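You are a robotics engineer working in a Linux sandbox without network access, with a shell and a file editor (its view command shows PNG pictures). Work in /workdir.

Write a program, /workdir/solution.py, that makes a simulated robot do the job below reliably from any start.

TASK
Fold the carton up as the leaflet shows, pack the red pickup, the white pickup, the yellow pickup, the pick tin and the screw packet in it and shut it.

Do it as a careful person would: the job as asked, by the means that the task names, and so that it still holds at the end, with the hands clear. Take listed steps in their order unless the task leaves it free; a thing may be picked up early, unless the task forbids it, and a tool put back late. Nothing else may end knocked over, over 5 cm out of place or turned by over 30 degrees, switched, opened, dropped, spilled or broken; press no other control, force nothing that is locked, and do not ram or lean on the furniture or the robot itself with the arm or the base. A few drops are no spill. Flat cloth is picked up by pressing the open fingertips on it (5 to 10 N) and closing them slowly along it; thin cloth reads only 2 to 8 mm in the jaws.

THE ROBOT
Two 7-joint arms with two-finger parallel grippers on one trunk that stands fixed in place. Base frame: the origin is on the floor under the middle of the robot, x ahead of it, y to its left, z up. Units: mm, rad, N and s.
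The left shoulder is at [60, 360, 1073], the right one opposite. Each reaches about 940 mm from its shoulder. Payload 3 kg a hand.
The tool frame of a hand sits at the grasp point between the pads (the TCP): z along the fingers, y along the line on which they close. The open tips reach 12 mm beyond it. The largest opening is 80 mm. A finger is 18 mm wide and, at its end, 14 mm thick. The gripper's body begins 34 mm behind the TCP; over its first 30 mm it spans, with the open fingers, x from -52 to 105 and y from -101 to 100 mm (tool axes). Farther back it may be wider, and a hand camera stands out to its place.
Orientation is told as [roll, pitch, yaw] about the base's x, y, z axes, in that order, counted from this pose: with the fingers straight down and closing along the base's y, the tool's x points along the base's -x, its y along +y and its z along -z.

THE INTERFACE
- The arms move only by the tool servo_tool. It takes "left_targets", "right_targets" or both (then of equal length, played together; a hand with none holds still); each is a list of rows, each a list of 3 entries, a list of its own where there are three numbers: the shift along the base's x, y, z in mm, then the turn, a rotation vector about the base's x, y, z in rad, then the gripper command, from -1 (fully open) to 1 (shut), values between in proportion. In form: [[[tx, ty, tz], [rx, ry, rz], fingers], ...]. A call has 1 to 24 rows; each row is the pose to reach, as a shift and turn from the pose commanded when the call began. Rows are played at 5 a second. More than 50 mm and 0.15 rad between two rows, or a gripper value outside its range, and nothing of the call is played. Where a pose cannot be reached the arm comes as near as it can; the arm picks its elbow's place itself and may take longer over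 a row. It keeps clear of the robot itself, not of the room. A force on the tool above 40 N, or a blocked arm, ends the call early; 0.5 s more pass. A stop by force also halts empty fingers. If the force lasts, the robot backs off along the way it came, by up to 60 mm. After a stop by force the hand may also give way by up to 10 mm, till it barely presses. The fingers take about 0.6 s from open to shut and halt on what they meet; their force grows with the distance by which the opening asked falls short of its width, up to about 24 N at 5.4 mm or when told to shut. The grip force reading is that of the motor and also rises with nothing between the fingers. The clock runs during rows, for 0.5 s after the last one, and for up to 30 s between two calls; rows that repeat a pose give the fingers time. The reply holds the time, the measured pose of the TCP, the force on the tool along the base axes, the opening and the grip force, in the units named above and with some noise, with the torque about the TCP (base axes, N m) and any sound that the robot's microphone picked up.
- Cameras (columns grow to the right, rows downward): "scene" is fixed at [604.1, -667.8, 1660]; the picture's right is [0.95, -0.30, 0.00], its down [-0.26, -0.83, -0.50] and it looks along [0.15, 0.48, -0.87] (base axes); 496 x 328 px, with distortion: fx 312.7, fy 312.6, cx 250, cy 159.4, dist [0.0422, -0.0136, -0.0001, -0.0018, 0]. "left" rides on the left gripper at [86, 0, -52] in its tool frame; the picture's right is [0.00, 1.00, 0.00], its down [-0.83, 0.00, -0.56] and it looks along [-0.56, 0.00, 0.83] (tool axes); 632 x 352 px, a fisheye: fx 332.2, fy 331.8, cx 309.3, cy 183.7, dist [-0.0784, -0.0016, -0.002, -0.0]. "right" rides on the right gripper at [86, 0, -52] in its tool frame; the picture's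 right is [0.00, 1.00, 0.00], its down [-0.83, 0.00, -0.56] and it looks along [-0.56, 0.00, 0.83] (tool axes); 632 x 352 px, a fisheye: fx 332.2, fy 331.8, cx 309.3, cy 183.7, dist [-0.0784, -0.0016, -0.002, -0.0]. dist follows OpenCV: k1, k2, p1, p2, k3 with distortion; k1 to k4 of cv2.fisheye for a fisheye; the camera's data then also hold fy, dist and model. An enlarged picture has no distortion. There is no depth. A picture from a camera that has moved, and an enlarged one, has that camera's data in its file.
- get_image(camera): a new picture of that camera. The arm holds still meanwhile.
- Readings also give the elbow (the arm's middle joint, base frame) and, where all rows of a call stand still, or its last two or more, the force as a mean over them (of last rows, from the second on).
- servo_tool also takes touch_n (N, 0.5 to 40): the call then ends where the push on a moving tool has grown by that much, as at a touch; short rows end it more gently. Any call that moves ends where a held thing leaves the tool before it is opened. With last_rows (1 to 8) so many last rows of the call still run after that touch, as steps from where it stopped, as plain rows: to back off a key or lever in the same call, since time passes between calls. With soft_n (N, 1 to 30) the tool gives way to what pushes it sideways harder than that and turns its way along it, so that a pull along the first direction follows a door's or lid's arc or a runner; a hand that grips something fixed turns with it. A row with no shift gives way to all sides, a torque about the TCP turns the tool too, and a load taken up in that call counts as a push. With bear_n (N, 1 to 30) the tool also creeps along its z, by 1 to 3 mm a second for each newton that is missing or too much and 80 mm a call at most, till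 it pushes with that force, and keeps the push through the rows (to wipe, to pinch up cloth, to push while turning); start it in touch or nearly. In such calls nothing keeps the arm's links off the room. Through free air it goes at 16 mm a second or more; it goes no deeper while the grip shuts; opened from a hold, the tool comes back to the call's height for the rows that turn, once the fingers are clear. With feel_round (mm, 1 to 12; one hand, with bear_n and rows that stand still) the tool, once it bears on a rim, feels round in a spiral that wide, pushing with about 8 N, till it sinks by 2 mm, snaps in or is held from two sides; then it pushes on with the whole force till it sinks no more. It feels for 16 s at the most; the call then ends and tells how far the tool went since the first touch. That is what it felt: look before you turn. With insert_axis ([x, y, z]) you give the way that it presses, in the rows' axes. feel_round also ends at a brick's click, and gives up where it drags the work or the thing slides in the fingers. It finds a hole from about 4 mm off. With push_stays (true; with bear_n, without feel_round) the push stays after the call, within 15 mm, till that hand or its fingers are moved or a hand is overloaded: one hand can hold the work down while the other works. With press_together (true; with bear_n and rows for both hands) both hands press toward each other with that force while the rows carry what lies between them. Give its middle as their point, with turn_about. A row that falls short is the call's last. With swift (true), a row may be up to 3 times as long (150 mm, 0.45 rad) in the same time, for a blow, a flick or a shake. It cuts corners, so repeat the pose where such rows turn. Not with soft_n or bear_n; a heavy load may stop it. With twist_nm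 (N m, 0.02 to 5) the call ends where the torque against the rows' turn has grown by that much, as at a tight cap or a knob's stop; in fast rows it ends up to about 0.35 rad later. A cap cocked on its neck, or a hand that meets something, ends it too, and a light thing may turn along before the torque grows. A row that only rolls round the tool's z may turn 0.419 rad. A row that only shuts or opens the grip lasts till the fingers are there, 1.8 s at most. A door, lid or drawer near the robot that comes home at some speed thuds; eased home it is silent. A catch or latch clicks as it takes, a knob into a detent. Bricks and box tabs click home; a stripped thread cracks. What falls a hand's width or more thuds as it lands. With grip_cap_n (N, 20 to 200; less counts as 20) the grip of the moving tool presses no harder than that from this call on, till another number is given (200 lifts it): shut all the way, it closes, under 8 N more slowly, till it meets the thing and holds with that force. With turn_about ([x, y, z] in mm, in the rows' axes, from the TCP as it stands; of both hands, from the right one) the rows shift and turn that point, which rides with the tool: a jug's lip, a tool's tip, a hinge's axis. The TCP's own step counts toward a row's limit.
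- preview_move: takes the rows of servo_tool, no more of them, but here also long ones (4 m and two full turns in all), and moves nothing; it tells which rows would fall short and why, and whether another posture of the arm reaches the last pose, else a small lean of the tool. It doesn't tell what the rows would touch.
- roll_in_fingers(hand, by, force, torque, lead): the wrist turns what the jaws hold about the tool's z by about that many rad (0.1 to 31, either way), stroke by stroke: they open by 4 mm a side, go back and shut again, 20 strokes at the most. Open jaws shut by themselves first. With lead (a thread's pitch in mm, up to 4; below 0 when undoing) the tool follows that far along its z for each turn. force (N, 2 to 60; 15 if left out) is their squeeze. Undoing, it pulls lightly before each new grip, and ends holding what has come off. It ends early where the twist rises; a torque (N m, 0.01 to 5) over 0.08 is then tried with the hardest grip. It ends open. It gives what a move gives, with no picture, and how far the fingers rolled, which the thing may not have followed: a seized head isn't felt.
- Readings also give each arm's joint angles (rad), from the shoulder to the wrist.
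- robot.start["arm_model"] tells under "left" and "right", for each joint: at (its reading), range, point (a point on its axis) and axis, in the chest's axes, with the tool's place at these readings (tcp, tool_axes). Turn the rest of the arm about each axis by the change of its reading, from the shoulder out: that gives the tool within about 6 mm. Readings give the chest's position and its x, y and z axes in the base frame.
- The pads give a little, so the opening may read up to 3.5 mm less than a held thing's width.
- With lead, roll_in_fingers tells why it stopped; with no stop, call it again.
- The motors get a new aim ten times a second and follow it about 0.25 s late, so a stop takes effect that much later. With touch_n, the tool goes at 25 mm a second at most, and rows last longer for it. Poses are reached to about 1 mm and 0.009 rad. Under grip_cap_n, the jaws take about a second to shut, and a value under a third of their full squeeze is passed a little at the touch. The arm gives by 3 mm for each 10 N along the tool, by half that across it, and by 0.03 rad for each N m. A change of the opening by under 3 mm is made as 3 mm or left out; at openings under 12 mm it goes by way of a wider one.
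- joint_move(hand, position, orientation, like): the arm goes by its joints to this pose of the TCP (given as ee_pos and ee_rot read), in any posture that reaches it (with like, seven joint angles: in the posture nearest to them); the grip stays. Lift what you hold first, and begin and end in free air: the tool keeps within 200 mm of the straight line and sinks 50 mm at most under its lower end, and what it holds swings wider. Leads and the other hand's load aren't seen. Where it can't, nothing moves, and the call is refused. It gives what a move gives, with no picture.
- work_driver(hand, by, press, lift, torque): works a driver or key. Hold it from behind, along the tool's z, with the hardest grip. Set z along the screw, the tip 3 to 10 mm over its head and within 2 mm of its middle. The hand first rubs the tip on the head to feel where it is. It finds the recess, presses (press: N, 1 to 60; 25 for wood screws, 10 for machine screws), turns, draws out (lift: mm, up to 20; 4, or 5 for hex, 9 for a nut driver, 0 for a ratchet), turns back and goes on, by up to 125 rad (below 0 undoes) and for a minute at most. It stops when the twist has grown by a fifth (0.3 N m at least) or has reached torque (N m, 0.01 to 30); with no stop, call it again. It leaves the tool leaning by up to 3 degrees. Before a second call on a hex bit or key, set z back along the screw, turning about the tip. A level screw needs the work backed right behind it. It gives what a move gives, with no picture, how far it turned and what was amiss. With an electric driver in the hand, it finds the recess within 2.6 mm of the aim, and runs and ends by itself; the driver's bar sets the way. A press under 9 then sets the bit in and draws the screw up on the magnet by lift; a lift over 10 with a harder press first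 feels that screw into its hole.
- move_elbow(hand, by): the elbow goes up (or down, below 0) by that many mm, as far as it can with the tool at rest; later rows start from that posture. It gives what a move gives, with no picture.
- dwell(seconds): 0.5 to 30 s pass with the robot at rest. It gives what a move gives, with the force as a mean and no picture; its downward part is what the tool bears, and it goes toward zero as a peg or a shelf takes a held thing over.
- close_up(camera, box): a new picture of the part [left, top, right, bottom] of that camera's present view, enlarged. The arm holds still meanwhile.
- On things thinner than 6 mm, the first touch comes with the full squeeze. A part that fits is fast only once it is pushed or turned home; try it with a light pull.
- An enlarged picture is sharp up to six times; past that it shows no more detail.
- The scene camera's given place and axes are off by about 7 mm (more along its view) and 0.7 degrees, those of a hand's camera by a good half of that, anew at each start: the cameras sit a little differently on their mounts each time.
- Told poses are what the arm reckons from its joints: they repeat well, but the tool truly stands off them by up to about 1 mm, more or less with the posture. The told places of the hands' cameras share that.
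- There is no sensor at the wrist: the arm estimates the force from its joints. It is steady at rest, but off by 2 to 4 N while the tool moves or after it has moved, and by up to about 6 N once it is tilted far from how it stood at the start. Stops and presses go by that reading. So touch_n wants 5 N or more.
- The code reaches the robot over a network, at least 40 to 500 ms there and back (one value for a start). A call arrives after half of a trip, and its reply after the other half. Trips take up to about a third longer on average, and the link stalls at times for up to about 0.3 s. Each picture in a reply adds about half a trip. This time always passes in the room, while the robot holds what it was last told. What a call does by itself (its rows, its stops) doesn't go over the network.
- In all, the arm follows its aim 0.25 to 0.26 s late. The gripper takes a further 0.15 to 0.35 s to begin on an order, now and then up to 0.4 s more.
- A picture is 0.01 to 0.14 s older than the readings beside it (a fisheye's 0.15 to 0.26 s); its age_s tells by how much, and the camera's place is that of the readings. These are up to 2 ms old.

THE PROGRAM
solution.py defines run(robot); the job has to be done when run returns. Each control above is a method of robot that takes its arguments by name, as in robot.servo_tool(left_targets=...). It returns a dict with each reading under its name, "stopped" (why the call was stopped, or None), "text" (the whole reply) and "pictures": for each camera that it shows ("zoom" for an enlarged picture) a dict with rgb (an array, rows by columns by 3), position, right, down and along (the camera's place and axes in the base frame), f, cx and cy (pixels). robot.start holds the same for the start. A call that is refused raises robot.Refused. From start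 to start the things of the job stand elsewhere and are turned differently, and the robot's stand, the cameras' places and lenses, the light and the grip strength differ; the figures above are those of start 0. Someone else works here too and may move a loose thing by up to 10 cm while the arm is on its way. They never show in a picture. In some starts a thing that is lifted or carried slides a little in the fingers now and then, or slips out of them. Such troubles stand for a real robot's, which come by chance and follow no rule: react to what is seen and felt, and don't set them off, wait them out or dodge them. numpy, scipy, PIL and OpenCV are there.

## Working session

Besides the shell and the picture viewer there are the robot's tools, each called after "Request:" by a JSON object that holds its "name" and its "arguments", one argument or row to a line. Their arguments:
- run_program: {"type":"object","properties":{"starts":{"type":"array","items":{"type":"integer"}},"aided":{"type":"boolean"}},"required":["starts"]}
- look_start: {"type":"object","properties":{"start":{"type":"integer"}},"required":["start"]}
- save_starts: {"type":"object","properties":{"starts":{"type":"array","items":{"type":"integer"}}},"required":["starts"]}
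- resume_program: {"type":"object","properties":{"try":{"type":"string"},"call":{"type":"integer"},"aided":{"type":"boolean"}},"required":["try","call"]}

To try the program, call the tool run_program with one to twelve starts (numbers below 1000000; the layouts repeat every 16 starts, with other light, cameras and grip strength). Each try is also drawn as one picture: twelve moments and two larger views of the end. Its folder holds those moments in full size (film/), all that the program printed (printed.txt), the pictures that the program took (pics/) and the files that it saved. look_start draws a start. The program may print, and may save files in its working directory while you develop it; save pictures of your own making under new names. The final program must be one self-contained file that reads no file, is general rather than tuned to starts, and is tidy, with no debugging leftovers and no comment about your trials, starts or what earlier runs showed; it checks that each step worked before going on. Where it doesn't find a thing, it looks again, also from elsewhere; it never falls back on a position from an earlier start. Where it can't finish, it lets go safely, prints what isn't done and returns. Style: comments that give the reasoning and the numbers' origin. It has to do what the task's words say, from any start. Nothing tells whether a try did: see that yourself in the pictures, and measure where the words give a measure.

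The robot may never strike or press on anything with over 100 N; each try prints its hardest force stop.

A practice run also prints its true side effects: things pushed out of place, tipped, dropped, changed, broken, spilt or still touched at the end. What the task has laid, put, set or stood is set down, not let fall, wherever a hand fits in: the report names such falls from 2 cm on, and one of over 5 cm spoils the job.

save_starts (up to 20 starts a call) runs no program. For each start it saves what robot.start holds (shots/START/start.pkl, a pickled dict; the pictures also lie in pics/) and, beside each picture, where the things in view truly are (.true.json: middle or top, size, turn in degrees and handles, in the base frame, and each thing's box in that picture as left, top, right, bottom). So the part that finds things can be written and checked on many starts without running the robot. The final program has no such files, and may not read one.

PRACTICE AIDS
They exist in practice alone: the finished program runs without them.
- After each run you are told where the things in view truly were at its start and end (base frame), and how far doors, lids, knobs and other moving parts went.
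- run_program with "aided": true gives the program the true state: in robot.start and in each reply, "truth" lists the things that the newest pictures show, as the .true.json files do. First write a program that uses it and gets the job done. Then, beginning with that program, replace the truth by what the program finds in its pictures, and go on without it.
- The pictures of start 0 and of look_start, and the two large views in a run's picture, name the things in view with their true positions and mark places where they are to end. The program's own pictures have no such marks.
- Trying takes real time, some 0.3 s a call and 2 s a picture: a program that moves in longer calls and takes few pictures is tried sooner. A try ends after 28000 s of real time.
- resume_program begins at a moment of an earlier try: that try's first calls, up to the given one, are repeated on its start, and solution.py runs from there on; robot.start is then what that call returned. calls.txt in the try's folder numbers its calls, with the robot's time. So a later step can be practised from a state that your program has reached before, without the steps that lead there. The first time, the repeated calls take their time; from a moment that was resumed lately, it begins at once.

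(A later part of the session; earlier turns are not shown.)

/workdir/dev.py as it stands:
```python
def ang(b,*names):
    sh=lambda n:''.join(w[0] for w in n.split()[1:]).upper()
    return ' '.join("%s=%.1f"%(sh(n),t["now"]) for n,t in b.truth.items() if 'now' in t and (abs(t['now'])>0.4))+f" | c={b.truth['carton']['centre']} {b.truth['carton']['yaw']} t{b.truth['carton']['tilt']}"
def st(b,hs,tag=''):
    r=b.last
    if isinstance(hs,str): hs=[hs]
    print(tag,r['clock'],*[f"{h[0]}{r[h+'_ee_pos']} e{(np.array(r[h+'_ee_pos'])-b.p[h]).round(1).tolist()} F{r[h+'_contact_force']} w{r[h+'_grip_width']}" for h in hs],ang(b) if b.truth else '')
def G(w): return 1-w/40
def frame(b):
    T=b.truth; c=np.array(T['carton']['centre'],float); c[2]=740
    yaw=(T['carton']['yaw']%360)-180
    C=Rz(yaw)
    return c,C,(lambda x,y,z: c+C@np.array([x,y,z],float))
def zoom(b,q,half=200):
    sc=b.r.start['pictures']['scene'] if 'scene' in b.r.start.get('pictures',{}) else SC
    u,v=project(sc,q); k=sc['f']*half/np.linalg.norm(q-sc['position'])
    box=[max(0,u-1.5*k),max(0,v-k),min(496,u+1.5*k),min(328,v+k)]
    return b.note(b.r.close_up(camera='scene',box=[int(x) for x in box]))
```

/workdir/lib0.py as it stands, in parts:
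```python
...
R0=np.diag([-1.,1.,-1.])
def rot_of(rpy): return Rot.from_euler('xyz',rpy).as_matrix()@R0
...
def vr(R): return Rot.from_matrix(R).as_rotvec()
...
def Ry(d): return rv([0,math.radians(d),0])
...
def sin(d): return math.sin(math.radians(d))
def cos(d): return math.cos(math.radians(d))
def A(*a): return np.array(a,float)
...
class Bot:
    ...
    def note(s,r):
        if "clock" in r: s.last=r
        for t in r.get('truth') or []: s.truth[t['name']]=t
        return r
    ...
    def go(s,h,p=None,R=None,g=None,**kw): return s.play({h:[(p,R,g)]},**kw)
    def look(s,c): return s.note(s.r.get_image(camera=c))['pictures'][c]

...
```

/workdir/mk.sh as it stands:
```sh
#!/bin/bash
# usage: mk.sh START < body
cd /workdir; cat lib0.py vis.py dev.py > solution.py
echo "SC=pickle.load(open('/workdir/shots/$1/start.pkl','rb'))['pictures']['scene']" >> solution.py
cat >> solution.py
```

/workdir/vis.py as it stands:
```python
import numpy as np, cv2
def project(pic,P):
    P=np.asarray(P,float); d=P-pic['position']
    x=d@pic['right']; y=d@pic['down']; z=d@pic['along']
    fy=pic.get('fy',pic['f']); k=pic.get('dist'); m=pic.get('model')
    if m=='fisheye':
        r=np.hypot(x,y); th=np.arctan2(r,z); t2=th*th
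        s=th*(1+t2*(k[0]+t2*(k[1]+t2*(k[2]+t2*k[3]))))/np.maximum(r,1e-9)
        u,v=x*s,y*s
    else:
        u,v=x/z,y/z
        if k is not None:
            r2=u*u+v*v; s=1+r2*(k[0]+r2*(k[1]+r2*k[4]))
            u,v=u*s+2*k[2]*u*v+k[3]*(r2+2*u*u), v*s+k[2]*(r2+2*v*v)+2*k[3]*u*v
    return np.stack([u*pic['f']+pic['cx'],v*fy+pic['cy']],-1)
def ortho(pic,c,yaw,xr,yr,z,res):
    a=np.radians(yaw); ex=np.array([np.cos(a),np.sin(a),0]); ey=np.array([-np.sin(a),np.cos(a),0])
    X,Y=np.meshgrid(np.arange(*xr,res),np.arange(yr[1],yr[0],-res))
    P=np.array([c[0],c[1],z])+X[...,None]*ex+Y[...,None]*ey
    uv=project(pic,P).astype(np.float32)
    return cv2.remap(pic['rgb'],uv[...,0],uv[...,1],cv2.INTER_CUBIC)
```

View /workdir/v/b.png

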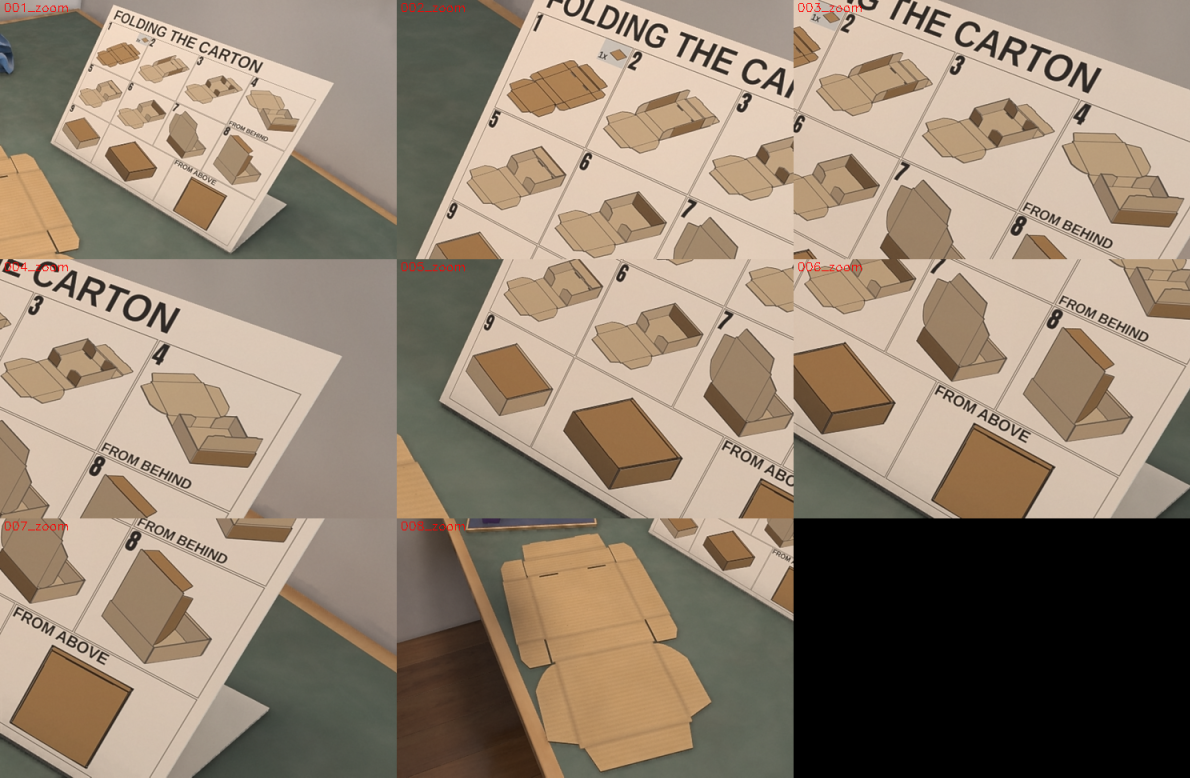

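View /workdir/v/a.png

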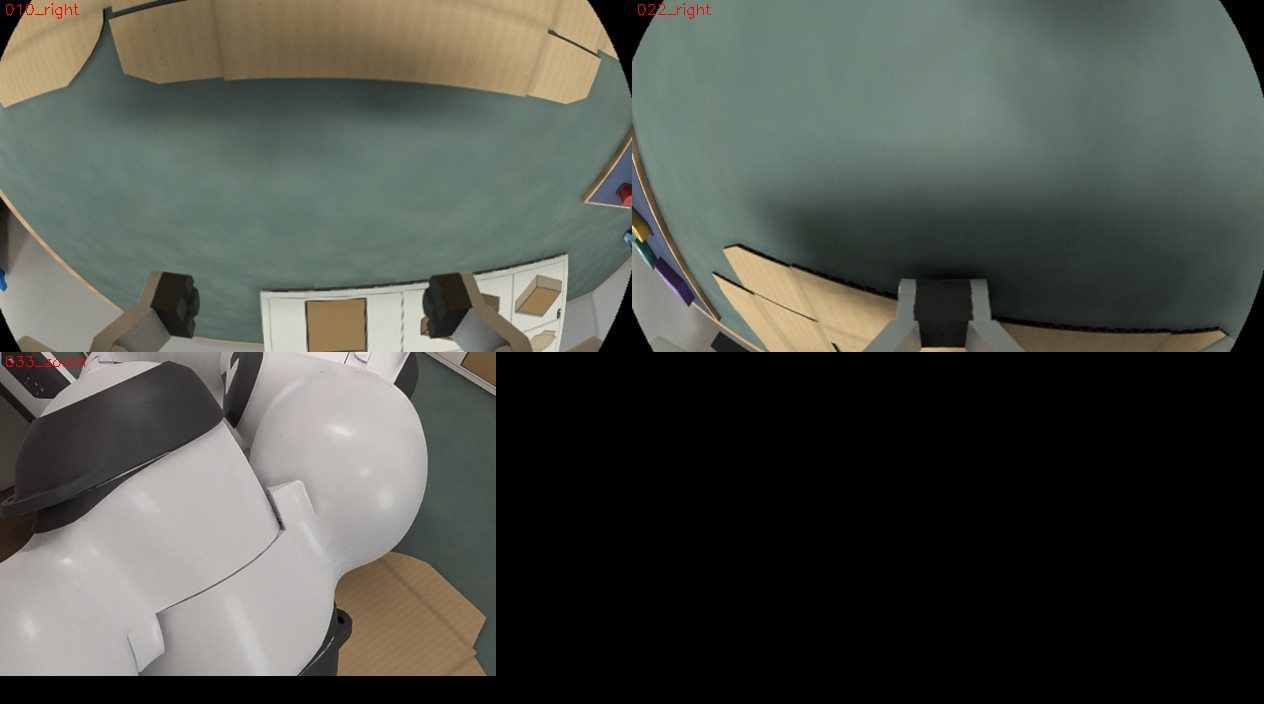

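```bash
cd /workdir
cat >> dev.py <<'E'
def sc_pose(H,u,side,a,tau,w,press):
    """scissor pose: holder finger's outer corner at u=-a on the panel; tau tilt (deg); side=+1: tool y along u"""
    t=tau+math.degrees(0.03*press*(w/2+13.6)/1000)*0
    z=A(0,0,1); ey=u*cos(t)+z*sin(t); ez=u*sin(t)-z*cos(t)
    R=np.array([np.cross(side*ey,ez),side*ey,ez]).T
    p=H-u*a+z*(3-press*0.36)+ey*(w/2+13.6)-ez*12.6
    return p,R,G(w)
def sc_solve(a,Lf,phi,s):
    E=A(Lf*cos(phi)+1.5*sin(phi)+a,Lf*sin(phi)-1.5*cos(phi)-1.5); D=np.linalg.norm(E)
    tau=math.degrees(math.atan2(E[1],E[0])-math.asin(s/D))
    return tau,math.sqrt(D*D-s*s)-13.6
def s2(b,h,tag=''):
    r=b.last; R=rot_of(r[h+'_ee_rot']); e=np.degrees(vr(R@b.R[h].T)).round(1).tolist()
    print(tag,f"e{(np.array(r[h+'_ee_pos'])-b.p[h]).round(1).tolist()} r{e} F{r[h+'_contact_force']} T{r[h+'_wrist_torque']} w{r[h+'_grip_width']}/{40*(1-b.g[h]):.0f} g{r[h+'_grasp_force']}",ang(b))
E
./mk.sh 8 <<'E'
def run(robot):
    b=Bot(robot); h=Rt
    b.go(h,A(720,-200,1000),Ry(15)@R0); b.look(h)
    c,C,W=frame(b)
    H=W(86.5,0,0); u=C@A(1,0,0); S=-1
    P=lambda a,t,w,f: sc_pose(H,u,S,a,t,w,f)
    p,R,g=P(38,-1,78,0)
    b.go(h,p+A(0,0,60),R,g); b.go(h,p+A(0,0,5)); b.look(h)
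    b.go(h,*P(38,-1,78,25),v=2); s2(b,h,'down')
    b.go(h,*P(35,-1,66,25),v=1); s2(b,h,'close')
    for phi,a in((3,34),(6,33),(10,32),(15,31),(22,30),(30,29),(38,28),(46,27)):
        t,w=sc_solve(a,49,phi,1)
        b.go(h,*P(a,t,w-5,25),v=2,w=.03); s2(b,h,f'{phi} t{t:.0f}')
    b.look(h)
    b.go(h,*P(40,t,78,0),v=4); s2(b,h,'rel')
    b.go(h,b.p[h]+A(0,0,40)); s2(b,h,'up')
E
```

```text
(no output)
```

Request:
{"name": "run_program", "arguments": {
  "starts": [8],
  "aided": true
}}

```text
start 8: the program ran to its end; ended at 29 s after 18 calls; force stops 0; side effects: none; picture: runs/018_start8/film.png
truly, at the start (base frame, mm): carton middle [721.0, -164.0, 741.0], turned 173.0 degrees; red pickup middle [840.0, 157.0, 758.0], turned -94.0 degrees; carton inside top [720.0, -166.0, 743.0], turned 173.0 degrees; white pickup middle [781.0, 157.0, 758.0], turned -103.0 degrees; yellow pickup middle [723.0, 157.0, 758.0], turned -96.0 degrees; pick tin middle [656.0, 213.0, 757.0], turned -88.0 degrees; screw packet middle [645.0, 133.0, 757.0], turned -104.0 degrees; carton right side middle [610.0, -150.0, 741.0], turned to 0.0 degrees (shut 90.0, open 0.0); grey t-shirt middle [715.0, 456.0, 781.0], its own corners (two of the hem, then the upper outer ends) [[579.0, 500.0, 742.0], [715.0, 474.0, 741.0], [629.0, 379.0, 743.0], [645.0, 534.0, 741.0]], the middle of its top edge [854.0, 447.0, 749.0], 13% lying open; carton right back ear middle [596.0, -259.0, 741.0], turned to 0.0 degrees (shut 90.0, open 0.0); carton back wall middle [706.0, -274.0, 741.0], turned to -0.0 degrees (shut 90.0, open 0.0); carton right front ear middle [625.0, -38.0, 741.0], turned to -0.0 degrees (shut 90.0, open 0.0); carton front wall middle [735.0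, -54.0, 741.0], turned to -0.0 degrees (shut 90.0, open 0.0); carton wall top middle [739.0, -26.0, 741.0], turned to -0.0 degrees (shut 90.0, open 0.0); carton left side middle [831.0, -178.0, 741.0], turned to 0.0 degrees (shut 90.0, open 0.0); carton inner wall middle [742.0, 1.0, 741.0], turned to -0.0 degrees (shut 90.0, open 0.0)
truly, at the end (base frame, mm): carton middle [707.0, -164.0, 741.0], turned 173.0 degrees; red pickup middle [840.0, 157.0, 758.0], turned -94.0 degrees; carton inside top [707.0, -166.0, 743.0], turned 173.0 degrees; white pickup middle [781.0, 157.0, 758.0], turned -103.0 degrees; yellow pickup middle [723.0, 157.0, 758.0], turned -96.0 degrees; pick tin middle [656.0, 213.0, 757.0], turned -88.0 degrees; screw packet middle [645.0, 133.0, 757.0], turned -104.0 degrees; carton left side middle [818.0, -177.0, 743.0], turned to 3.2 degrees (shut 90.0, open 0.0); carton left back ear middle [805.0, -287.0, 743.0], turned to 0.4 degrees (shut 90.0, open 0.0); carton left front ear middle [830.0, -65.0, 743.0], turned to 0.0 degrees (shut 90.0, open 0.0); carton front wall middle [720.0, -53.0, 742.0], turned to 0.1 degrees (shut 90.0, open 0.0); carton back wall middle [694.0, -274.0, 741.0], turned to 0.0 degrees (shut 90.0, open 0.0); carton wall top middle [723.0, -26.0, 742.0], turned to -0.0 degrees (shut 90.0, open 0.0); carton inner wall middle [726.0, 2.0, 742.0], turned to -0.0 degrees (shut 90.0, open 0.0); carton right side middle [597.0, -151.0, 742.0], turned to 0.2 degrees (shut 90.0, open 0.0); carton left lid wing middle [782.0, -394.0, 742.0], turned to 0.1 degrees (shut 90.0, open 0.0)
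truly, parts that move: carton right side turns from 90 (shut) to 0 (open) degrees: 0 at the start, 0 to 0.2 on the way, 0.2 at the end; carton right back ear turns from 90 (shut) to 0 (open) degrees: 0 at the start, 0 to 0 on the way, 0 at the end; carton back wall turns from 90 (shut) to 0 (open) degrees: -0 at the start, -0 to 0.1 on the way, 0 at the end; carton right front ear turns from 90 (shut) to 0 (open) degrees: -0 at the start, -0 to -0 on the way, -0 at the end; carton front wall turns from 90 (shut) to 0 (open) degrees: -0 at the start, -0 to 0.3 on the way, 0.1 at the end; carton wall top turns from 90 (shut) to 0 (open) degrees: -0 at the start, -0 to -0 on the way, -0 at the end; carton left side turns from 90 (shut) to 0 (open) degrees: 0 at the start, 0 to 17.1 on the way, 3.2 at the end; carton inner wall turns from 90 (shut) to 0 (open) degrees: -0 at the start, -0 to -0 on the way, -0 at the end
down e[0.5, 0.2, 8.5] r[0.1, 0.5, 0.2] F[-4.6, -2.3, 13.3] T[-0.02, 0.57, 0.09] w80.0/78 g0.1  | c=[721.0, -164.0, 741.0] 173.0 t0
close e[2.2, 0.1, 8.8] r[-0.1, 0.4, 0.3] F[3.4, -0.9, 13.7] T[-0.05, 0.38, -0.04] w67.2/66 g4.2 LS=0.9 | c=[720.0, -164.0, 741.0] 172.0 t0
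3 t-1 e[1.9, 0.1, 8.9] r[-0.1, 0.2, 0.2] F[2.6, -1.3, 13.6] T[-0.04, 0.44, -0.05] w67.2/64 g8.8 LS=1.2 | c=[720.0, -164.0, 741.0] 172.0 t0
6 t1 e[2.0, 0.2, 8.5] r[0.0, 0.4, 0.1] F[3.0, -0.5, 11.9] T[0.16, 0.7, -0.04] w66.4/63 g8.7 LS=3.5 | c=[720.0, -164.0, 741.0] 172.0 t0
10 t3 e[1.4, 0.1, 8.1] r[0.2, 0.5, 0.1] F[0.8, -0.2, 12.8] T[0.03, 0.57, 0.06] w66.1/62 g7.5 LS=6.8 | c=[720.0, -164.0, 741.0] 172.0 t0
15 t6 e[1.7, 0.4, 7.7] r[0.3, 0.8, 0.0] F[2.6, -0.2, 9.9] T[0.16, 0.62, 0.01] w64.9/61 g11.6 LS=10.7 | c=[720.0, -164.0, 741.0] 172.0 t0
22 t11 e[2.3, 0.2, 7.6] r[0.3, 0.8, -0.1] F[3.5, -2.0, 10.9] T[0.15, 0.76, 0.03] w62.6/59 g11.2 LS=17.1 | c=[720.0, -164.0, 741.0] 172.0 t0
30 t16 e[1.9, 0.5, 7.6] r[0.2, 0.2, -0.2] F[2.6, -1.9, 11.2] T[0.04, 0.64, -0.08] w55.6/57 g0.0 LS=3.1 | c=[719.0, -164.0, 741.0] 172.0 t0
38 t21 e[2.2, 0.7, 8.2] r[0.0, 0.3, 0.1] F[-0.3, -2.1, 13.1] T[0.18, 0.49, -0.08] w55.6/54 g0.1 LS=3.1 | c=[719.0, -164.0, 741.0] 172.0 t0
46 t27 e[1.0, 0.5, 7.8] r[0.1, 0.2, 0.0] F[1.5, -0.7, 12.3] T[0.07, 0.6, -0.04] w50.8/52 g0.0 LS=3.1 | c=[720.0, -164.0, 741.0] 172.0 t0
rel e[0.1, 0.1, 0.4] r[0.0, 0.1, -0.1] F[0.5, 0.4, 1.2] T[0.09, 0.16, -0.14] w77.7/78 g0.1 LS=3.2 | c=[707.0, -164.0, 741.0] 173.0 t0
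up e[-0.3, 0.6, 0.6] r[-0.0, -0.0, -0.1] F[1.0, -0.8, 0.9] T[0.17, 0.09, -0.03] w77.7/78 g0.1 LS=3.2 | c=[707.0, -164.0, 741.0] 173.0 t0
```

```bash
cd /workdir; sed -i 's/press\*0.36/press*0.62/' dev.py
./mk.sh 8 <<'E'
def run(robot):
    b=Bot(robot); h=Rt
    b.go(h,A(720,-200,1000),Ry(15)@R0); b.look(h)
    c,C,W=frame(b)
    H=W(86.5,0,0); u=C@A(1,0,0); S=-1
    P=lambda a,t,w,f: sc_pose(H,u,S,a,t,w,f)
    p,R,g=P(40,-1,80,0)
    b.go(h,p+A(0,0,60),R,g); b.go(h,p+A(0,0,5)); b.look(h)
    b.go(h,*P(40,-1.3,80,26),v=2); s2(b,h,'down')
    b.go(h,*P(34,-1.3,62,26),v=1); s2(b,h,'close')
    for phi,a in((3,34),(10,33),(22,31),(30,30),(38,29),(46,28)):
        t,w=sc_solve(a,49,phi,1)
        b.go(h,*P(a,t,w-8,26),v=2,w=.03); s2(b,h,f'{phi} t{t:.0f}')
    b.look(h)
    b.go(h,*P(a,t,w-8,0),v=4); s2(b,h,'rel')
    b.go(h,b.p[h]+A(0,0,40)); s2(b,h,'up')
E
```

```text
(no output)
```

Request:
{"name": "run_program", "arguments": {
  "starts": [8],
  "aided": true
}}

```text
start 8: the program ran to its end; ended at 27 s after 16 calls; force stops 0; side effects: none; picture: runs/019_start8/film.png
truly, at the start (base frame, mm): carton middle [721.0, -164.0, 741.0], turned 173.0 degrees; red pickup middle [840.0, 157.0, 758.0], turned -94.0 degrees; carton inside top [720.0, -166.0, 743.0], turned 173.0 degrees; white pickup middle [781.0, 157.0, 758.0], turned -103.0 degrees; yellow pickup middle [723.0, 157.0, 758.0], turned -96.0 degrees; pick tin middle [656.0, 213.0, 757.0], turned -88.0 degrees; screw packet middle [645.0, 133.0, 757.0], turned -104.0 degrees; carton right side middle [610.0, -150.0, 741.0], turned to 0.0 degrees (shut 90.0, open 0.0); grey t-shirt middle [715.0, 456.0, 781.0], its own corners (two of the hem, then the upper outer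 ends) [[579.0, 500.0, 742.0], [715.0, 474.0, 741.0], [629.0, 379.0, 743.0], [645.0, 534.0, 741.0]], the middle of its top edge [854.0, 447.0, 749.0], 13% lying open; carton right back ear middle [596.0, -259.0, 741.0], turned to 0.0 degrees (shut 90.0, open 0.0); carton back wall middle [706.0, -274.0, 741.0], turned to -0.0 degrees (shut 90.0, open 0.0); carton right front ear middle [625.0, -38.0, 741.0], turned to -0.0 degrees (shut 90.0, open 0.0); carton front wall middle [735.0, -54.0, 741.0], turned to -0.0 degrees (shut 90.0, open 0.0); carton wall top middle [739.0, -26.0, 741.0], turned to -0.0 degrees (shut 90.0, open 0.0); carton left side middle [831.0, -178.0, 741.0], turned to 0.0 degrees (shut 90.0, open 0.0); carton inner wall middle [742.0, 1.0, 741.0], turned to -0.0 degrees (shut 90.0, open 0.0)
truly, at the end (base frame, mm): carton middle [714.0, -165.0, 742.0], turned 173.0 degrees; red pickup middle [840.0, 157.0, 758.0], turned -94.0 degrees; carton inside top [714.0, -166.0, 743.0], turned 173.0 degrees; white pickup middle [781.0, 157.0, 758.0], turned -103.0 degrees; yellow pickup middle [723.0, 157.0, 758.0], turned -96.0 degrees; pick tin middle [656.0, 213.0, 757.0], turned -88.0 degrees; screw packet middle [645.0, 133.0, 757.0], turned -104.0 degrees; carton left side middle [824.0, -178.0, 742.0], turned to 0.6 degrees (shut 90.0, open 0.0); carton left back ear middle [810.0, -288.0, 742.0], turned to 0.4 degrees (shut 90.0, open 0.0); carton left front ear middle [838.0, -67.0, 742.0], turned to 0.2 degrees (shut 90.0, open 0.0); carton front wall middle [728.0, -54.0, 742.0], turned to 0.3 degrees (shut 90.0, open 0.0); carton back wall middle [700.0, -275.0, 742.0], turned to -0.0 degrees (shut 90.0, open 0.0); carton wall top middle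 [731.0, -27.0, 742.0], turned to -0.0 degrees (shut 90.0, open 0.0); carton inner wall middle [735.0, 1.0, 742.0], turned to -0.0 degrees (shut 90.0, open 0.0); carton right side middle [604.0, -151.0, 742.0], turned to 0.2 degrees (shut 90.0, open 0.0); carton left lid wing middle [787.0, -396.0, 742.0], turned to 0.2 degrees (shut 90.0, open 0.0)
truly, parts that move: carton right side turns from 90 (shut) to 0 (open) degrees: 0 at the start, 0 to 0.2 on the way, 0.2 at the end; carton right back ear turns from 90 (shut) to 0 (open) degrees: 0 at the start, 0 to 0 on the way, 0 at the end; carton back wall turns from 90 (shut) to 0 (open) degrees: -0 at the start, -0 to 0.1 on the way, -0 at the end; carton right front ear turns from 90 (shut) to 0 (open) degrees: -0 at the start, -0 to -0 on the way, -0 at the end; carton front wall turns from 90 (shut) to 0 (open) degrees: -0 at the start, -0 to 0.5 on the way, 0.3 at the end; carton wall top turns from 90 (shut) to 0 (open) degrees: -0 at the start, -0 to -0 on the way, -0 at the end; carton left side turns from 90 (shut) to 0 (open) degrees: 0 at the start, 0 to 5.6 on the way, 0.6 at the end; carton inner wall turns from 90 (shut) to 0 (open) degrees: -0 at the start, -0 to -0 on the way, -0 at the end
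down e[0.4, 0.4, 15.9] r[0.1, 0.2, -0.2] F[-15.4, -5.4, 26.9] T[-0.08, 0.53, 0.04] w79.8/80 g0.1  | c=[721.0, -164.0, 741.0] 173.0 t0
close e[5.3, 0.2, 16.0] r[0.2, -0.1, -0.2] F[7.1, 0.7, 20.8] T[-0.11, 0.51, -0.02] w65.3/62 g10.6 FW=0.5 | c=[721.0, -164.0, 741.0] 173.0 t0
3 t-1 e[5.0, 0.1, 16.1] r[0.2, -0.2, -0.2] F[8.0, -0.2, 21.6] T[-0.18, 0.7, 0.03] w65.3/61 g10.0 FW=0.5 LS=0.5 | c=[720.0, -164.0, 741.0] 173.0 t0
10 t3 e[4.1, 0.2, 15.1] r[0.3, 0.3, -0.2] F[7.5, -1.5, 18.4] T[0.24, 0.93, -0.37] w65.1/60 g13.6 FW=0.5 LS=5.6 | c=[720.0, -164.0, 741.0] 173.0 t0
22 t11 e[3.6, 0.4, 14.1] r[0.1, 0.2, 0.0] F[6.1, -2.6, 19.2] T[0.15, 0.85, -0.16] w55.6/57 g0.1 LS=0.6 | c=[716.0, -164.0, 741.0] 173.0 t0
30 t16 e[3.9, 0.3, 14.0] r[0.6, 0.3, 0.0] F[7.1, -0.5, 19.8] T[0.0, 0.82, -0.05] w55.2/55 g0.1 LS=0.6 | c=[716.0, -164.0, 741.0] 173.0 t0
38 t21 e[2.5, 0.6, 13.8] r[0.5, 0.5, 0.0] F[1.9, -2.3, 20.3] T[0.01, 1.05, -0.02] w51.2/52 g0.2 LS=0.6 | c=[716.0, -164.0, 741.0] 173.0 t0
46 t27 e[2.5, 0.5, 14.3] r[0.3, 0.1, 0.1] F[1.7, -1.3, 21.9] T[-0.09, 0.96, -0.12] w50.6/49 g0.0 LS=0.6 | c=[716.0, -164.0, 741.0] 173.0 t0
rel e[-0.3, 0.0, -0.1] r[-0.1, 0.2, 0.1] F[2.5, 0.0, 0.7] T[0.12, 0.27, -0.08] w48.3/49 g0.1 LS=0.6 | c=[714.0, -165.0, 741.0] 173.0 t0
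up e[-0.5, 0.2, -0.1] r[-0.1, 0.2, 0.1] F[2.3, -0.5, -0.7] T[0.17, 0.28, -0.05] w48.5/49 g0.1 LS=0.6 | c=[714.0, -165.0, 742.0] 173.0 t0
```

```bash
cd /workdir; ./mk.sh 8 <<'E'
def run(robot):
    b=Bot(robot); h=Rt
    b.go(h,A(720,-200,1000),Ry(15)@R0); b.look(h)
    c,C,W=frame(b)
    H=W(86.5,0,0); u=C@A(1,0,0); S=-1
    P=lambda a,t,w,f: sc_pose(H,u,S,a,t,w,f)
    p,R,g=P(40,-1,80,0)
    b.go(h,p+A(0,0,60),R,g); b.go(h,p+A(0,0,5)); b.look(h)
    cu=lambda: b.note(robot.close_up(camera=h,box=[110,260,250,352]))
    b.go(h,*P(42,-3,80,20),v=2); s2(b,h,'down'); cu()
    b.go(h,*P(37,-3,60,20),v=1); s2(b,h,'close'); cu()
    for t,a,w in((-1,37,60),(1,37,60),(3,37,60),(6,37,57),(9,37,57),(12,37,54),(16,37,51)):
        b.go(h,*P(a,t,w,20),v=2,w=.02); s2(b,h,f't{t:.0f}'); cu()
    b.go(h,*P(a,t,w,0),v=4); s2(b,h,'rel')
    b.go(h,b.p[h]+A(0,0,40)); s2(b,h,'up')
E
```

```text
(no output)
```

Request:
{"name": "run_program", "arguments": {
  "starts": [8],
  "aided": true
}}

```text
start 8: the program ran to its end; ended at 31 s after 25 calls; force stops 1, the hardest at 40 N; side effects: none; picture: runs/020_start8/film.png
truly, at the start (base frame, mm): carton middle [721.0, -164.0, 741.0], turned 173.0 degrees; red pickup middle [840.0, 157.0, 758.0], turned -94.0 degrees; carton inside top [720.0, -166.0, 743.0], turned 173.0 degrees; white pickup middle [781.0, 157.0, 758.0], turned -103.0 degrees; yellow pickup middle [723.0, 157.0, 758.0], turned -96.0 degrees; pick tin middle [656.0, 213.0, 757.0], turned -88.0 degrees; screw packet middle [645.0, 133.0, 757.0], turned -104.0 degrees; carton right side middle [610.0, -150.0, 741.0], turned to 0.0 degrees (shut 90.0, open 0.0); grey t-shirt middle [715.0, 456.0, 781.0], its own corners (two of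 the hem, then the upper outer ends) [[579.0, 500.0, 742.0], [715.0, 474.0, 741.0], [629.0, 379.0, 743.0], [645.0, 534.0, 741.0]], the middle of its top edge [854.0, 447.0, 749.0], 13% lying open; carton right back ear middle [596.0, -259.0, 741.0], turned to 0.0 degrees (shut 90.0, open 0.0); carton back wall middle [706.0, -274.0, 741.0], turned to -0.0 degrees (shut 90.0, open 0.0); carton right front ear middle [625.0, -38.0, 741.0], turned to -0.0 degrees (shut 90.0, open 0.0); carton front wall middle [735.0, -54.0, 741.0], turned to -0.0 degrees (shut 90.0, open 0.0); carton wall top middle [739.0, -26.0, 741.0], turned to -0.0 degrees (shut 90.0, open 0.0); carton left side middle [831.0, -178.0, 741.0], turned to 0.0 degrees (shut 90.0, open 0.0); carton inner wall middle [742.0, 1.0, 741.0], turned to -0.0 degrees (shut 90.0, open 0.0)
truly, at the end (base frame, mm): carton middle [709.0, -164.0, 742.0], turned 173.0 degrees; red pickup middle [840.0, 157.0, 758.0], turned -94.0 degrees; carton inside top [709.0, -166.0, 743.0], turned 173.0 degrees; white pickup middle [781.0, 157.0, 758.0], turned -103.0 degrees; yellow pickup middle [723.0, 157.0, 758.0], turned -96.0 degrees; pick tin middle [656.0, 213.0, 757.0], turned -88.0 degrees; screw packet middle [645.0, 133.0, 757.0], turned -104.0 degrees; carton left side middle [819.0, -178.0, 742.0], turned to 1.0 degrees (shut 90.0, open 0.0); carton left back ear middle [805.0, -287.0, 742.0], turned to 0.2 degrees (shut 90.0, open 0.0); carton left front ear middle [833.0, -66.0, 742.0], turned to 0.0 degrees (shut 90.0, open 0.0); carton front wall middle [722.0, -54.0, 742.0], turned to 0.1 degrees (shut 90.0, open 0.0); carton back wall middle [695.0, -274.0, 742.0], turned to -0.0 degrees (shut 90.0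, open 0.0); carton wall top middle [726.0, -26.0, 742.0], turned to 0.0 degrees (shut 90.0, open 0.0); carton inner wall middle [729.0, 1.0, 742.0], turned to 0.0 degrees (shut 90.0, open 0.0); carton right side middle [598.0, -150.0, 742.0], turned to 0.1 degrees (shut 90.0, open 0.0); carton left lid wing middle [782.0, -395.0, 742.0], turned to 0.1 degrees (shut 90.0, open 0.0)
truly, parts that move: carton right side turns from 90 (shut) to 0 (open) degrees: 0 at the start, 0 to 0.1 on the way, 0.1 at the end; carton right back ear turns from 90 (shut) to 0 (open) degrees: 0 at the start, 0 to 0 on the way, 0 at the end; carton back wall turns from 90 (shut) to 0 (open) degrees: -0 at the start, -0 to 0.1 on the way, -0 at the end; carton right front ear turns from 90 (shut) to 0 (open) degrees: -0 at the start, -0 to -0 on the way, -0 at the end; carton front wall turns from 90 (shut) to 0 (open) degrees: -0 at the start, -0 to 0.2 on the way, 0.1 at the end; carton wall top turns from 90 (shut) to 0 (open) degrees: -0 at the start, -0 to -0 on the way, 0 at the end; carton left side turns from 90 (shut) to 0 (open) degrees: 0 at the start, 0 to 1.1 on the way, 1 at the end; carton inner wall turns from 90 (shut) to 0 (open) degrees: -0 at the start, -0 to -0 on the way, 0 at the end
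down e[2.6, 0.3, 13.9] r[-0.2, -1.3, 0.0] F[-13.6, -4.3, 24.8] T[-0.11, -0.26, -0.2] w77.7/80 g0.1  | c=[722.0, -164.0, 741.0] 172.0 t0
   stopped: stopped in row 1 (right hand): the force on the tool passed its limit at 40 N (the readings are from after the stop); the commanded pose is now the measured one
close e[0.0, 0.0, 0.0] r[0.0, 0.0, 0.0] F[-2.6, 1.0, 0.9] T[-0.18, -0.13, -0.09] w59.8/60 g0.0  | c=[717.0, -164.0, 741.0] 173.0 t0
t-1 e[4.4, -0.7, 12.4] r[0.3, 0.2, -0.2] F[7.2, 0.7, 14.6] T[0.0, 0.51, 0.02] w59.6/60 g0.0 LS=0.5 | c=[713.0, -164.0, 741.0] 173.0 t0
t1 e[4.0, -0.7, 11.9] r[0.4, 0.0, -0.1] F[2.8, 0.6, 17.6] T[0.02, 0.55, 0.1] w59.6/60 g0.1 LS=1.1 | c=[713.0, -164.0, 741.0] 173.0 t0
t3 e[3.6, -0.5, 11.5] r[0.2, 0.3, -0.2] F[4.9, -1.6, 16.0] T[0.06, 0.57, -0.08] w59.0/60 g0.0 LS=1.1 | c=[713.0, -164.0, 741.0] 173.0 t0
t6 e[3.4, -0.7, 11.3] r[0.1, 0.1, -0.3] F[5.8, -0.3, 17.5] T[-0.02, 0.65, 0.0] w56.9/57 g0.0 LS=1.1 | c=[712.0, -164.0, 741.0] 173.0 t0
t9 e[3.7, -0.9, 10.7] r[0.5, 0.5, -0.2] F[6.0, -1.0, 16.6] T[0.06, 0.79, -0.02] w56.9/57 g0.2 LS=1.1 | c=[712.0, -164.0, 741.0] 173.0 t0
t12 e[3.4, -0.6, 10.4] r[0.3, 0.3, -0.2] F[5.8, -2.1, 15.7] T[0.15, 0.67, -0.04] w52.7/54 g0.1 LS=1.1 | c=[712.0, -164.0, 741.0] 173.0 t0
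t16 e[3.5, -0.2, 10.7] r[0.3, -0.0, 0.2] F[4.0, -0.1, 17.2] T[0.0, 0.57, -0.08] w50.2/51 g0.1 LS=1.0 | c=[712.0, -164.0, 741.0] 173.0 t0
rel e[0.3, -0.1, 0.2] r[0.1, 0.0, 0.2] F[0.9, 0.2, 3.4] T[0.09, 0.41, -0.08] w51.4/51 g0.6 LS=1.0 | c=[709.0, -164.0, 741.0] 173.0 t0
up e[-0.1, -0.0, -0.4] r[0.1, -0.1, 0.2] F[2.6, 0.4, 0.7] T[0.03, 0.26, -0.05] w51.4/51 g0.0 LS=1.0 | c=[709.0, -164.0, 742.0] 173.0 t0
```

```bash
cd /workdir; python mont.py - '*' '1:' 4 0.55
```

```text
runs/020_start8 10
```

View /workdir/v/a.png

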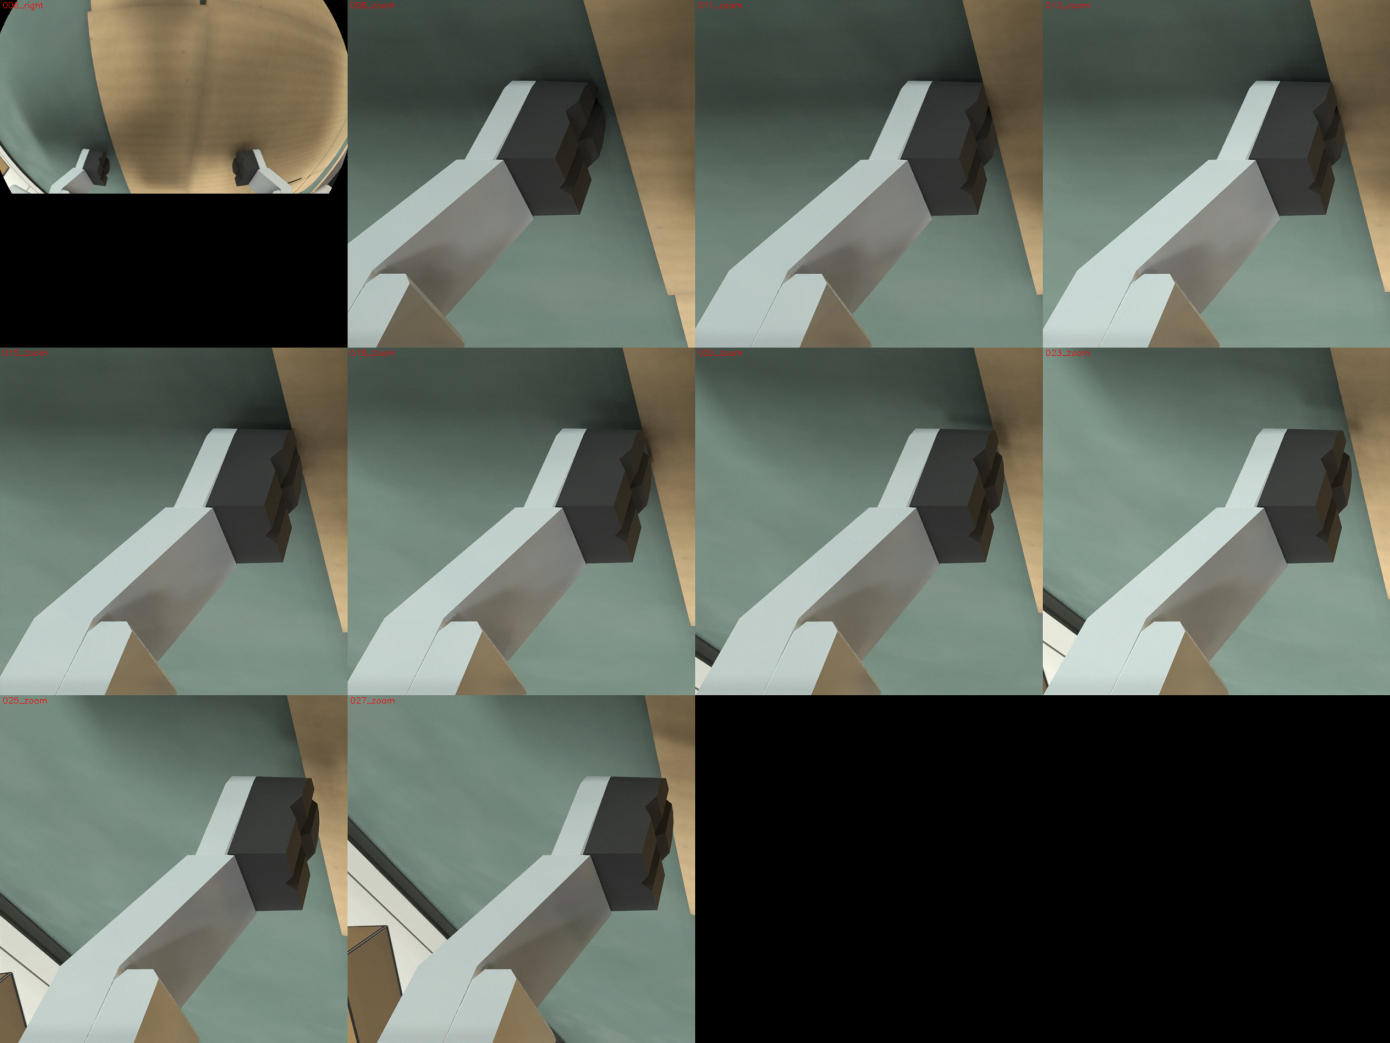

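```bash
cd /workdir
python - <<'E'
import re
s=open('dev.py').read()
s=s.replace("    return p,R,G(w)\n","    rad=p-A(60,-360,0); rad[2]=0; p=p-rad/np.linalg.norm(rad)*press*0.62*0.25\n    return p,R,G(w)\n")
open('dev.py','w').write(s)
E
./mk.sh 8 <<'E'
def run(robot):
    b=Bot(robot); h=Rt
    b.go(h,A(720,-200,1000),Ry(15)@R0); b.look(h)
    c,C,W=frame(b)
    H=W(86.5,0,0); u=C@A(1,0,0); S=-1
    P=lambda a,t,w,f: sc_pose(H,u,S,a,t,w,f)
    p,R,g=P(38,-2,76,0)
    b.go(h,p+A(0,0,60),R,g); b.go(h,p+A(0,0,5)); b.look(h)
    cu=lambda: b.note(robot.close_up(camera=h,box=[110,260,250,352]))
    F=18
    for stroke,tmax in enumerate((15,26,26)):
        c,C,W=frame(b); H=W(86.5,0,0); u=C@A(1,0,0)
        f0=b.truth['carton left side']['now']
        a=89.6-49*cos(f0)-3; w=76
        b.go(h,*P(a,-2,w,-6),v=10)
        b.go(h,*P(a,-2,w,F),v=2); s2(b,h,'down')
        while w>50:
            w-=3.2; a-=1.6-.6
            r=b.go(h,*P(a,-2,w,F),v=2); s2(b,h,'close')
            if r[h+'_grasp_force']>11: break
        cu()
        for t in np.linspace(0,tmax,5)[1:]:
            if stroke and t>10: w-=3.5*stroke; a-=1.7*stroke
            b.go(h,*P(a,t,w,F),v=2,w=.02); s2(b,h,f't{t:.0f}')
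        cu()
        b.go(h,*P(a,t,w,-4),v=4); s2(b,h,'rel')
        b.go(h,b.p[h]+A(0,0,8),g=G(76)); s2(b,h,'up')
E
```

```text
(no output)
```

Request:
{"name": "run_program", "arguments": {
  "starts": [8],
  "aided": true
}}

```text
start 8: the program ran to its end; ended at 99 s after 60 calls; force stops 1, the hardest at 40 N; side effects: px box is still touched; picture: runs/021_start8/film.png
truly, at the start (base frame, mm): carton middle [721.0, -164.0, 741.0], turned 173.0 degrees; red pickup middle [840.0, 157.0, 758.0], turned -94.0 degrees; carton inside top [720.0, -166.0, 743.0], turned 173.0 degrees; white pickup middle [781.0, 157.0, 758.0], turned -103.0 degrees; yellow pickup middle [723.0, 157.0, 758.0], turned -96.0 degrees; pick tin middle [656.0, 213.0, 757.0], turned -88.0 degrees; screw packet middle [645.0, 133.0, 757.0], turned -104.0 degrees; carton right side middle [610.0, -150.0, 741.0], turned to 0.0 degrees (shut 90.0, open 0.0); grey t-shirt middle [715.0, 456.0, 781.0], its own corners (two of the hem, then the upper outer ends) [[579.0, 500.0, 742.0], [715.0, 474.0, 741.0], [629.0, 379.0, 743.0], [645.0, 534.0, 741.0]], the middle of its top edge [854.0, 447.0, 749.0], 13% lying open; carton right back ear middle [596.0, -259.0, 741.0], turned to 0.0 degrees (shut 90.0, open 0.0); carton back wall middle [706.0, -274.0, 741.0], turned to -0.0 degrees (shut 90.0, open 0.0); carton right front ear middle [625.0, -38.0, 741.0], turned to -0.0 degrees (shut 90.0, open 0.0); carton front wall middle [735.0, -54.0, 741.0], turned to -0.0 degrees (shut 90.0, open 0.0); carton wall top middle [739.0, -26.0, 741.0], turned to -0.0 degrees (shut 90.0, open 0.0); carton left side middle [831.0, -178.0, 741.0], turned to 0.0 degrees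 (shut 90.0, open 0.0); carton inner wall middle [742.0, 1.0, 741.0], turned to -0.0 degrees (shut 90.0, open 0.0)
truly, at the end (base frame, mm): carton middle [670.0, -164.0, 741.0], turned 175.0 degrees; red pickup middle [840.0, 157.0, 758.0], turned -94.0 degrees; carton inside top [670.0, -165.0, 743.0], turned 175.0 degrees; white pickup middle [781.0, 157.0, 758.0], turned -103.0 degrees; yellow pickup middle [723.0, 157.0, 758.0], turned -96.0 degrees; pick tin middle [656.0, 213.0, 757.0], turned -88.0 degrees; screw packet middle [645.0, 133.0, 757.0], turned -104.0 degrees; carton left side middle [781.0, -173.0, 743.0], turned to 4.0 degrees (shut 90.0, open 0.0); carton left back ear middle [771.0, -284.0, 743.0], turned to 0.2 degrees (shut 90.0, open 0.0); carton left front ear middle [790.0, -61.0, 743.0], turned to -0.0 degrees (shut 90.0, open 0.0); carton back wall middle [660.0, -275.0, 741.0], turned to 0.0 degrees (shut 90.0, open 0.0); carton front wall middle [680.0, -53.0, 742.0], turned to 0.2 degrees (shut 90.0, open 0.0); carton wall top middle [682.0, -25.0, 742.0], turned to -0.1 degrees (shut 90.0, open 0.0); carton inner wall middle [684.0, 2.0, 742.0], turned to -0.0 degrees (shut 90.0, open 0.0); carton right side middle [559.0, -154.0, 742.0], turned to 0.2 degrees (shut 90.0, open 0.0); carton left lid wing middle [751.0, -392.0, 742.0], turned to 0.1 degrees (shut 90.0, open 0.0)
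truly, parts that move: carton right side turns from 90 (shut) to 0 (open) degrees: 0 at the start, 0 to 0.2 on the way, 0.2 at the end; carton right back ear turns from 90 (shut) to 0 (open) degrees: 0 at the start, 0 to 0 on the way, 0 at the end; carton back wall turns from 90 (shut) to 0 (open) degrees: -0 at the start, -0 to 0.2 on the way, 0 at the end; carton right front ear turns from 90 (shut) to 0 (open) degrees: -0 at the start, -0 to -0 on the way, -0 at the end; carton front wall turns from 90 (shut) to 0 (open) degrees: -0 at the start, -0 to 0.5 on the way, 0.2 at the end; carton wall top turns from 90 (shut) to 0 (open) degrees: -0 at the start, -0.1 to -0 on the way, -0.1 at the end; carton left side turns from 90 (shut) to 0 (open) degrees: 0 at the start, 0 to 20.2 on the way, 4 at the end; carton inner wall turns from 90 (shut) to 0 (open) degrees: -0 at the start, -0 to -0 on the way, -0 at the end
] 174.0 t0
rel e[0.3, 0.7, 0.1] r[0.0, 0.2, 0.1] F[1.2, 0.0, 0.8] T[0.11, 0.1, -0.05] w43.5/43 g0.0 LS=4.9 | c=[688.0, -164.0, 741.0] 174.0 t0
up e[0.2, 0.1, 0.5] r[0.0, 0.1, 0.1] F[1.4, 0.3, 0.2] T[0.05, 0.24, -0.1] w75.6/76 g0.1 LS=4.9 | c=[688.0, -164.0, 741.0] 174.0 t0
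down e[3.1, 1.3, 11.7] r[-0.0, -0.4, -0.1] F[-0.7, -2.6, 17.5] T[0.33, 0.33, 0.06] w75.4/76 g0.1 LS=4.9 | c=[687.0, -164.0, 741.0] 174.0 t0
close e[3.3, 1.3, 11.6] r[0.1, -0.3, -0.2] F[1.5, -0.8, 16.9] T[0.18, 0.37, 0.02] w72.9/73 g1.2 LS=4.9 | c=[688.0, -164.0, 741.0] 174.0 t0
close e[3.3, 1.3, 11.5] r[0.2, -0.3, -0.2] F[0.9, -2.0, 17.0] T[0.18, 0.39, 0.03] w71.2/70 g4.0 LS=4.8 | c=[688.0, -164.0, 741.0] 174.0 t0
close e[4.0, 1.0, 11.4] r[0.3, -0.3, -0.2] F[7.4, 0.2, 15.0] T[-0.01, 0.59, 0.04] w69.3/66 g9.0 LS=6.6 | c=[688.0, -164.0, 741.0] 174.0 t0
close e[4.5, 0.9, 11.3] r[0.1, -0.2, -0.2] F[5.7, -1.3, 15.4] T[0.1, 0.56, 0.05] w65.7/63 g6.9 LS=6.5 | c=[686.0, -164.0, 741.0] 174.0 t0
close e[4.3, 0.6, 11.3] r[0.2, -0.2, -0.2] F[5.9, -1.3, 14.2] T[-0.01, 0.54, 0.05] w62.6/60 g8.8 LS=6.6 | c=[684.0, -164.0, 741.0] 174.0 t0
close e[4.1, 0.4, 11.2] r[0.4, -0.2, -0.3] F[3.8, -0.9, 14.8] T[-0.06, 0.51, -0.03] w58.8/57 g7.2 LS=6.7 | c=[681.0, -164.0, 741.0] 174.0 t0
close e[4.4, 0.4, 11.2] r[0.1, -0.0, -0.3] F[6.0, -0.1, 14.1] T[-0.23, 0.46, -0.01] w56.7/54 g8.0 LS=6.8 | c=[679.0, -164.0, 741.0] 174.0 t0
close e[4.9, 0.2, 11.1] r[0.3, -0.1, -0.4] F[5.3, -1.8, 15.0] T[-0.13, 0.45, 0.0] w52.7/50 g6.5 LS=7.1 | c=[677.0, -164.0, 741.0] 174.0 t0
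close e[4.8, 0.2, 11.2] r[0.2, -0.0, -0.1] F[5.4, -1.7, 14.6] T[-0.11, 0.52, 0.01] w50.8/47 g9.7 FW=0.5 LS=7.1 | c=[676.0, -164.0, 741.0] 174.0 t0
t6 e[4.1, 0.3, 10.0] r[0.2, 0.1, -0.2] F[6.3, -1.1, 13.3] T[0.16, 0.77, -0.03] w50.4/47 g8.2 FW=0.5 LS=16.7 | c=[675.0, -164.0, 741.0] 174.0 t0
t13 e[3.2, 0.2, 9.9] r[0.1, 0.1, -0.3] F[3.1, -2.5, 13.9] T[0.03, 0.54, -0.14] w39.5/40 g0.0 LS=3.8 | c=[665.0, -164.0, 741.0] 175.0 t0
t20 e[1.4, 1.0, 10.0] r[0.2, 0.3, -0.3] F[0.3, -2.0, 14.2] T[0.02, 0.65, -0.01] w33.0/33 g0.1 LS=3.9 | c=[666.0, -164.0, 741.0] 175.0 t0
t26 e[0.6, 1.1, 9.8] r[0.4, 0.3, -0.3] F[-3.4, -1.3, 16.0] T[0.01, 0.69, -0.14] w25.4/26 g0.0 LS=4.0 | c=[669.0, -164.0, 741.0] 175.0 t0
rel e[0.5, 0.3, 0.9] r[0.2, -0.0, -0.3] F[0.8, 1.7, 0.0] T[0.01, 0.21, -0.12] w25.8/26 g0.1 LS=4.0 | c=[670.0, -164.0, 741.0] 175.0 t0
up e[0.5, 0.4, 1.0] r[0.2, -0.0, -0.2] F[1.2, 1.7, 1.8] T[-0.08, 0.27, -0.1] w76.0/76 g0.1 LS=4.0 | c=[670.0, -164.0, 741.0] 175.0 t0
```

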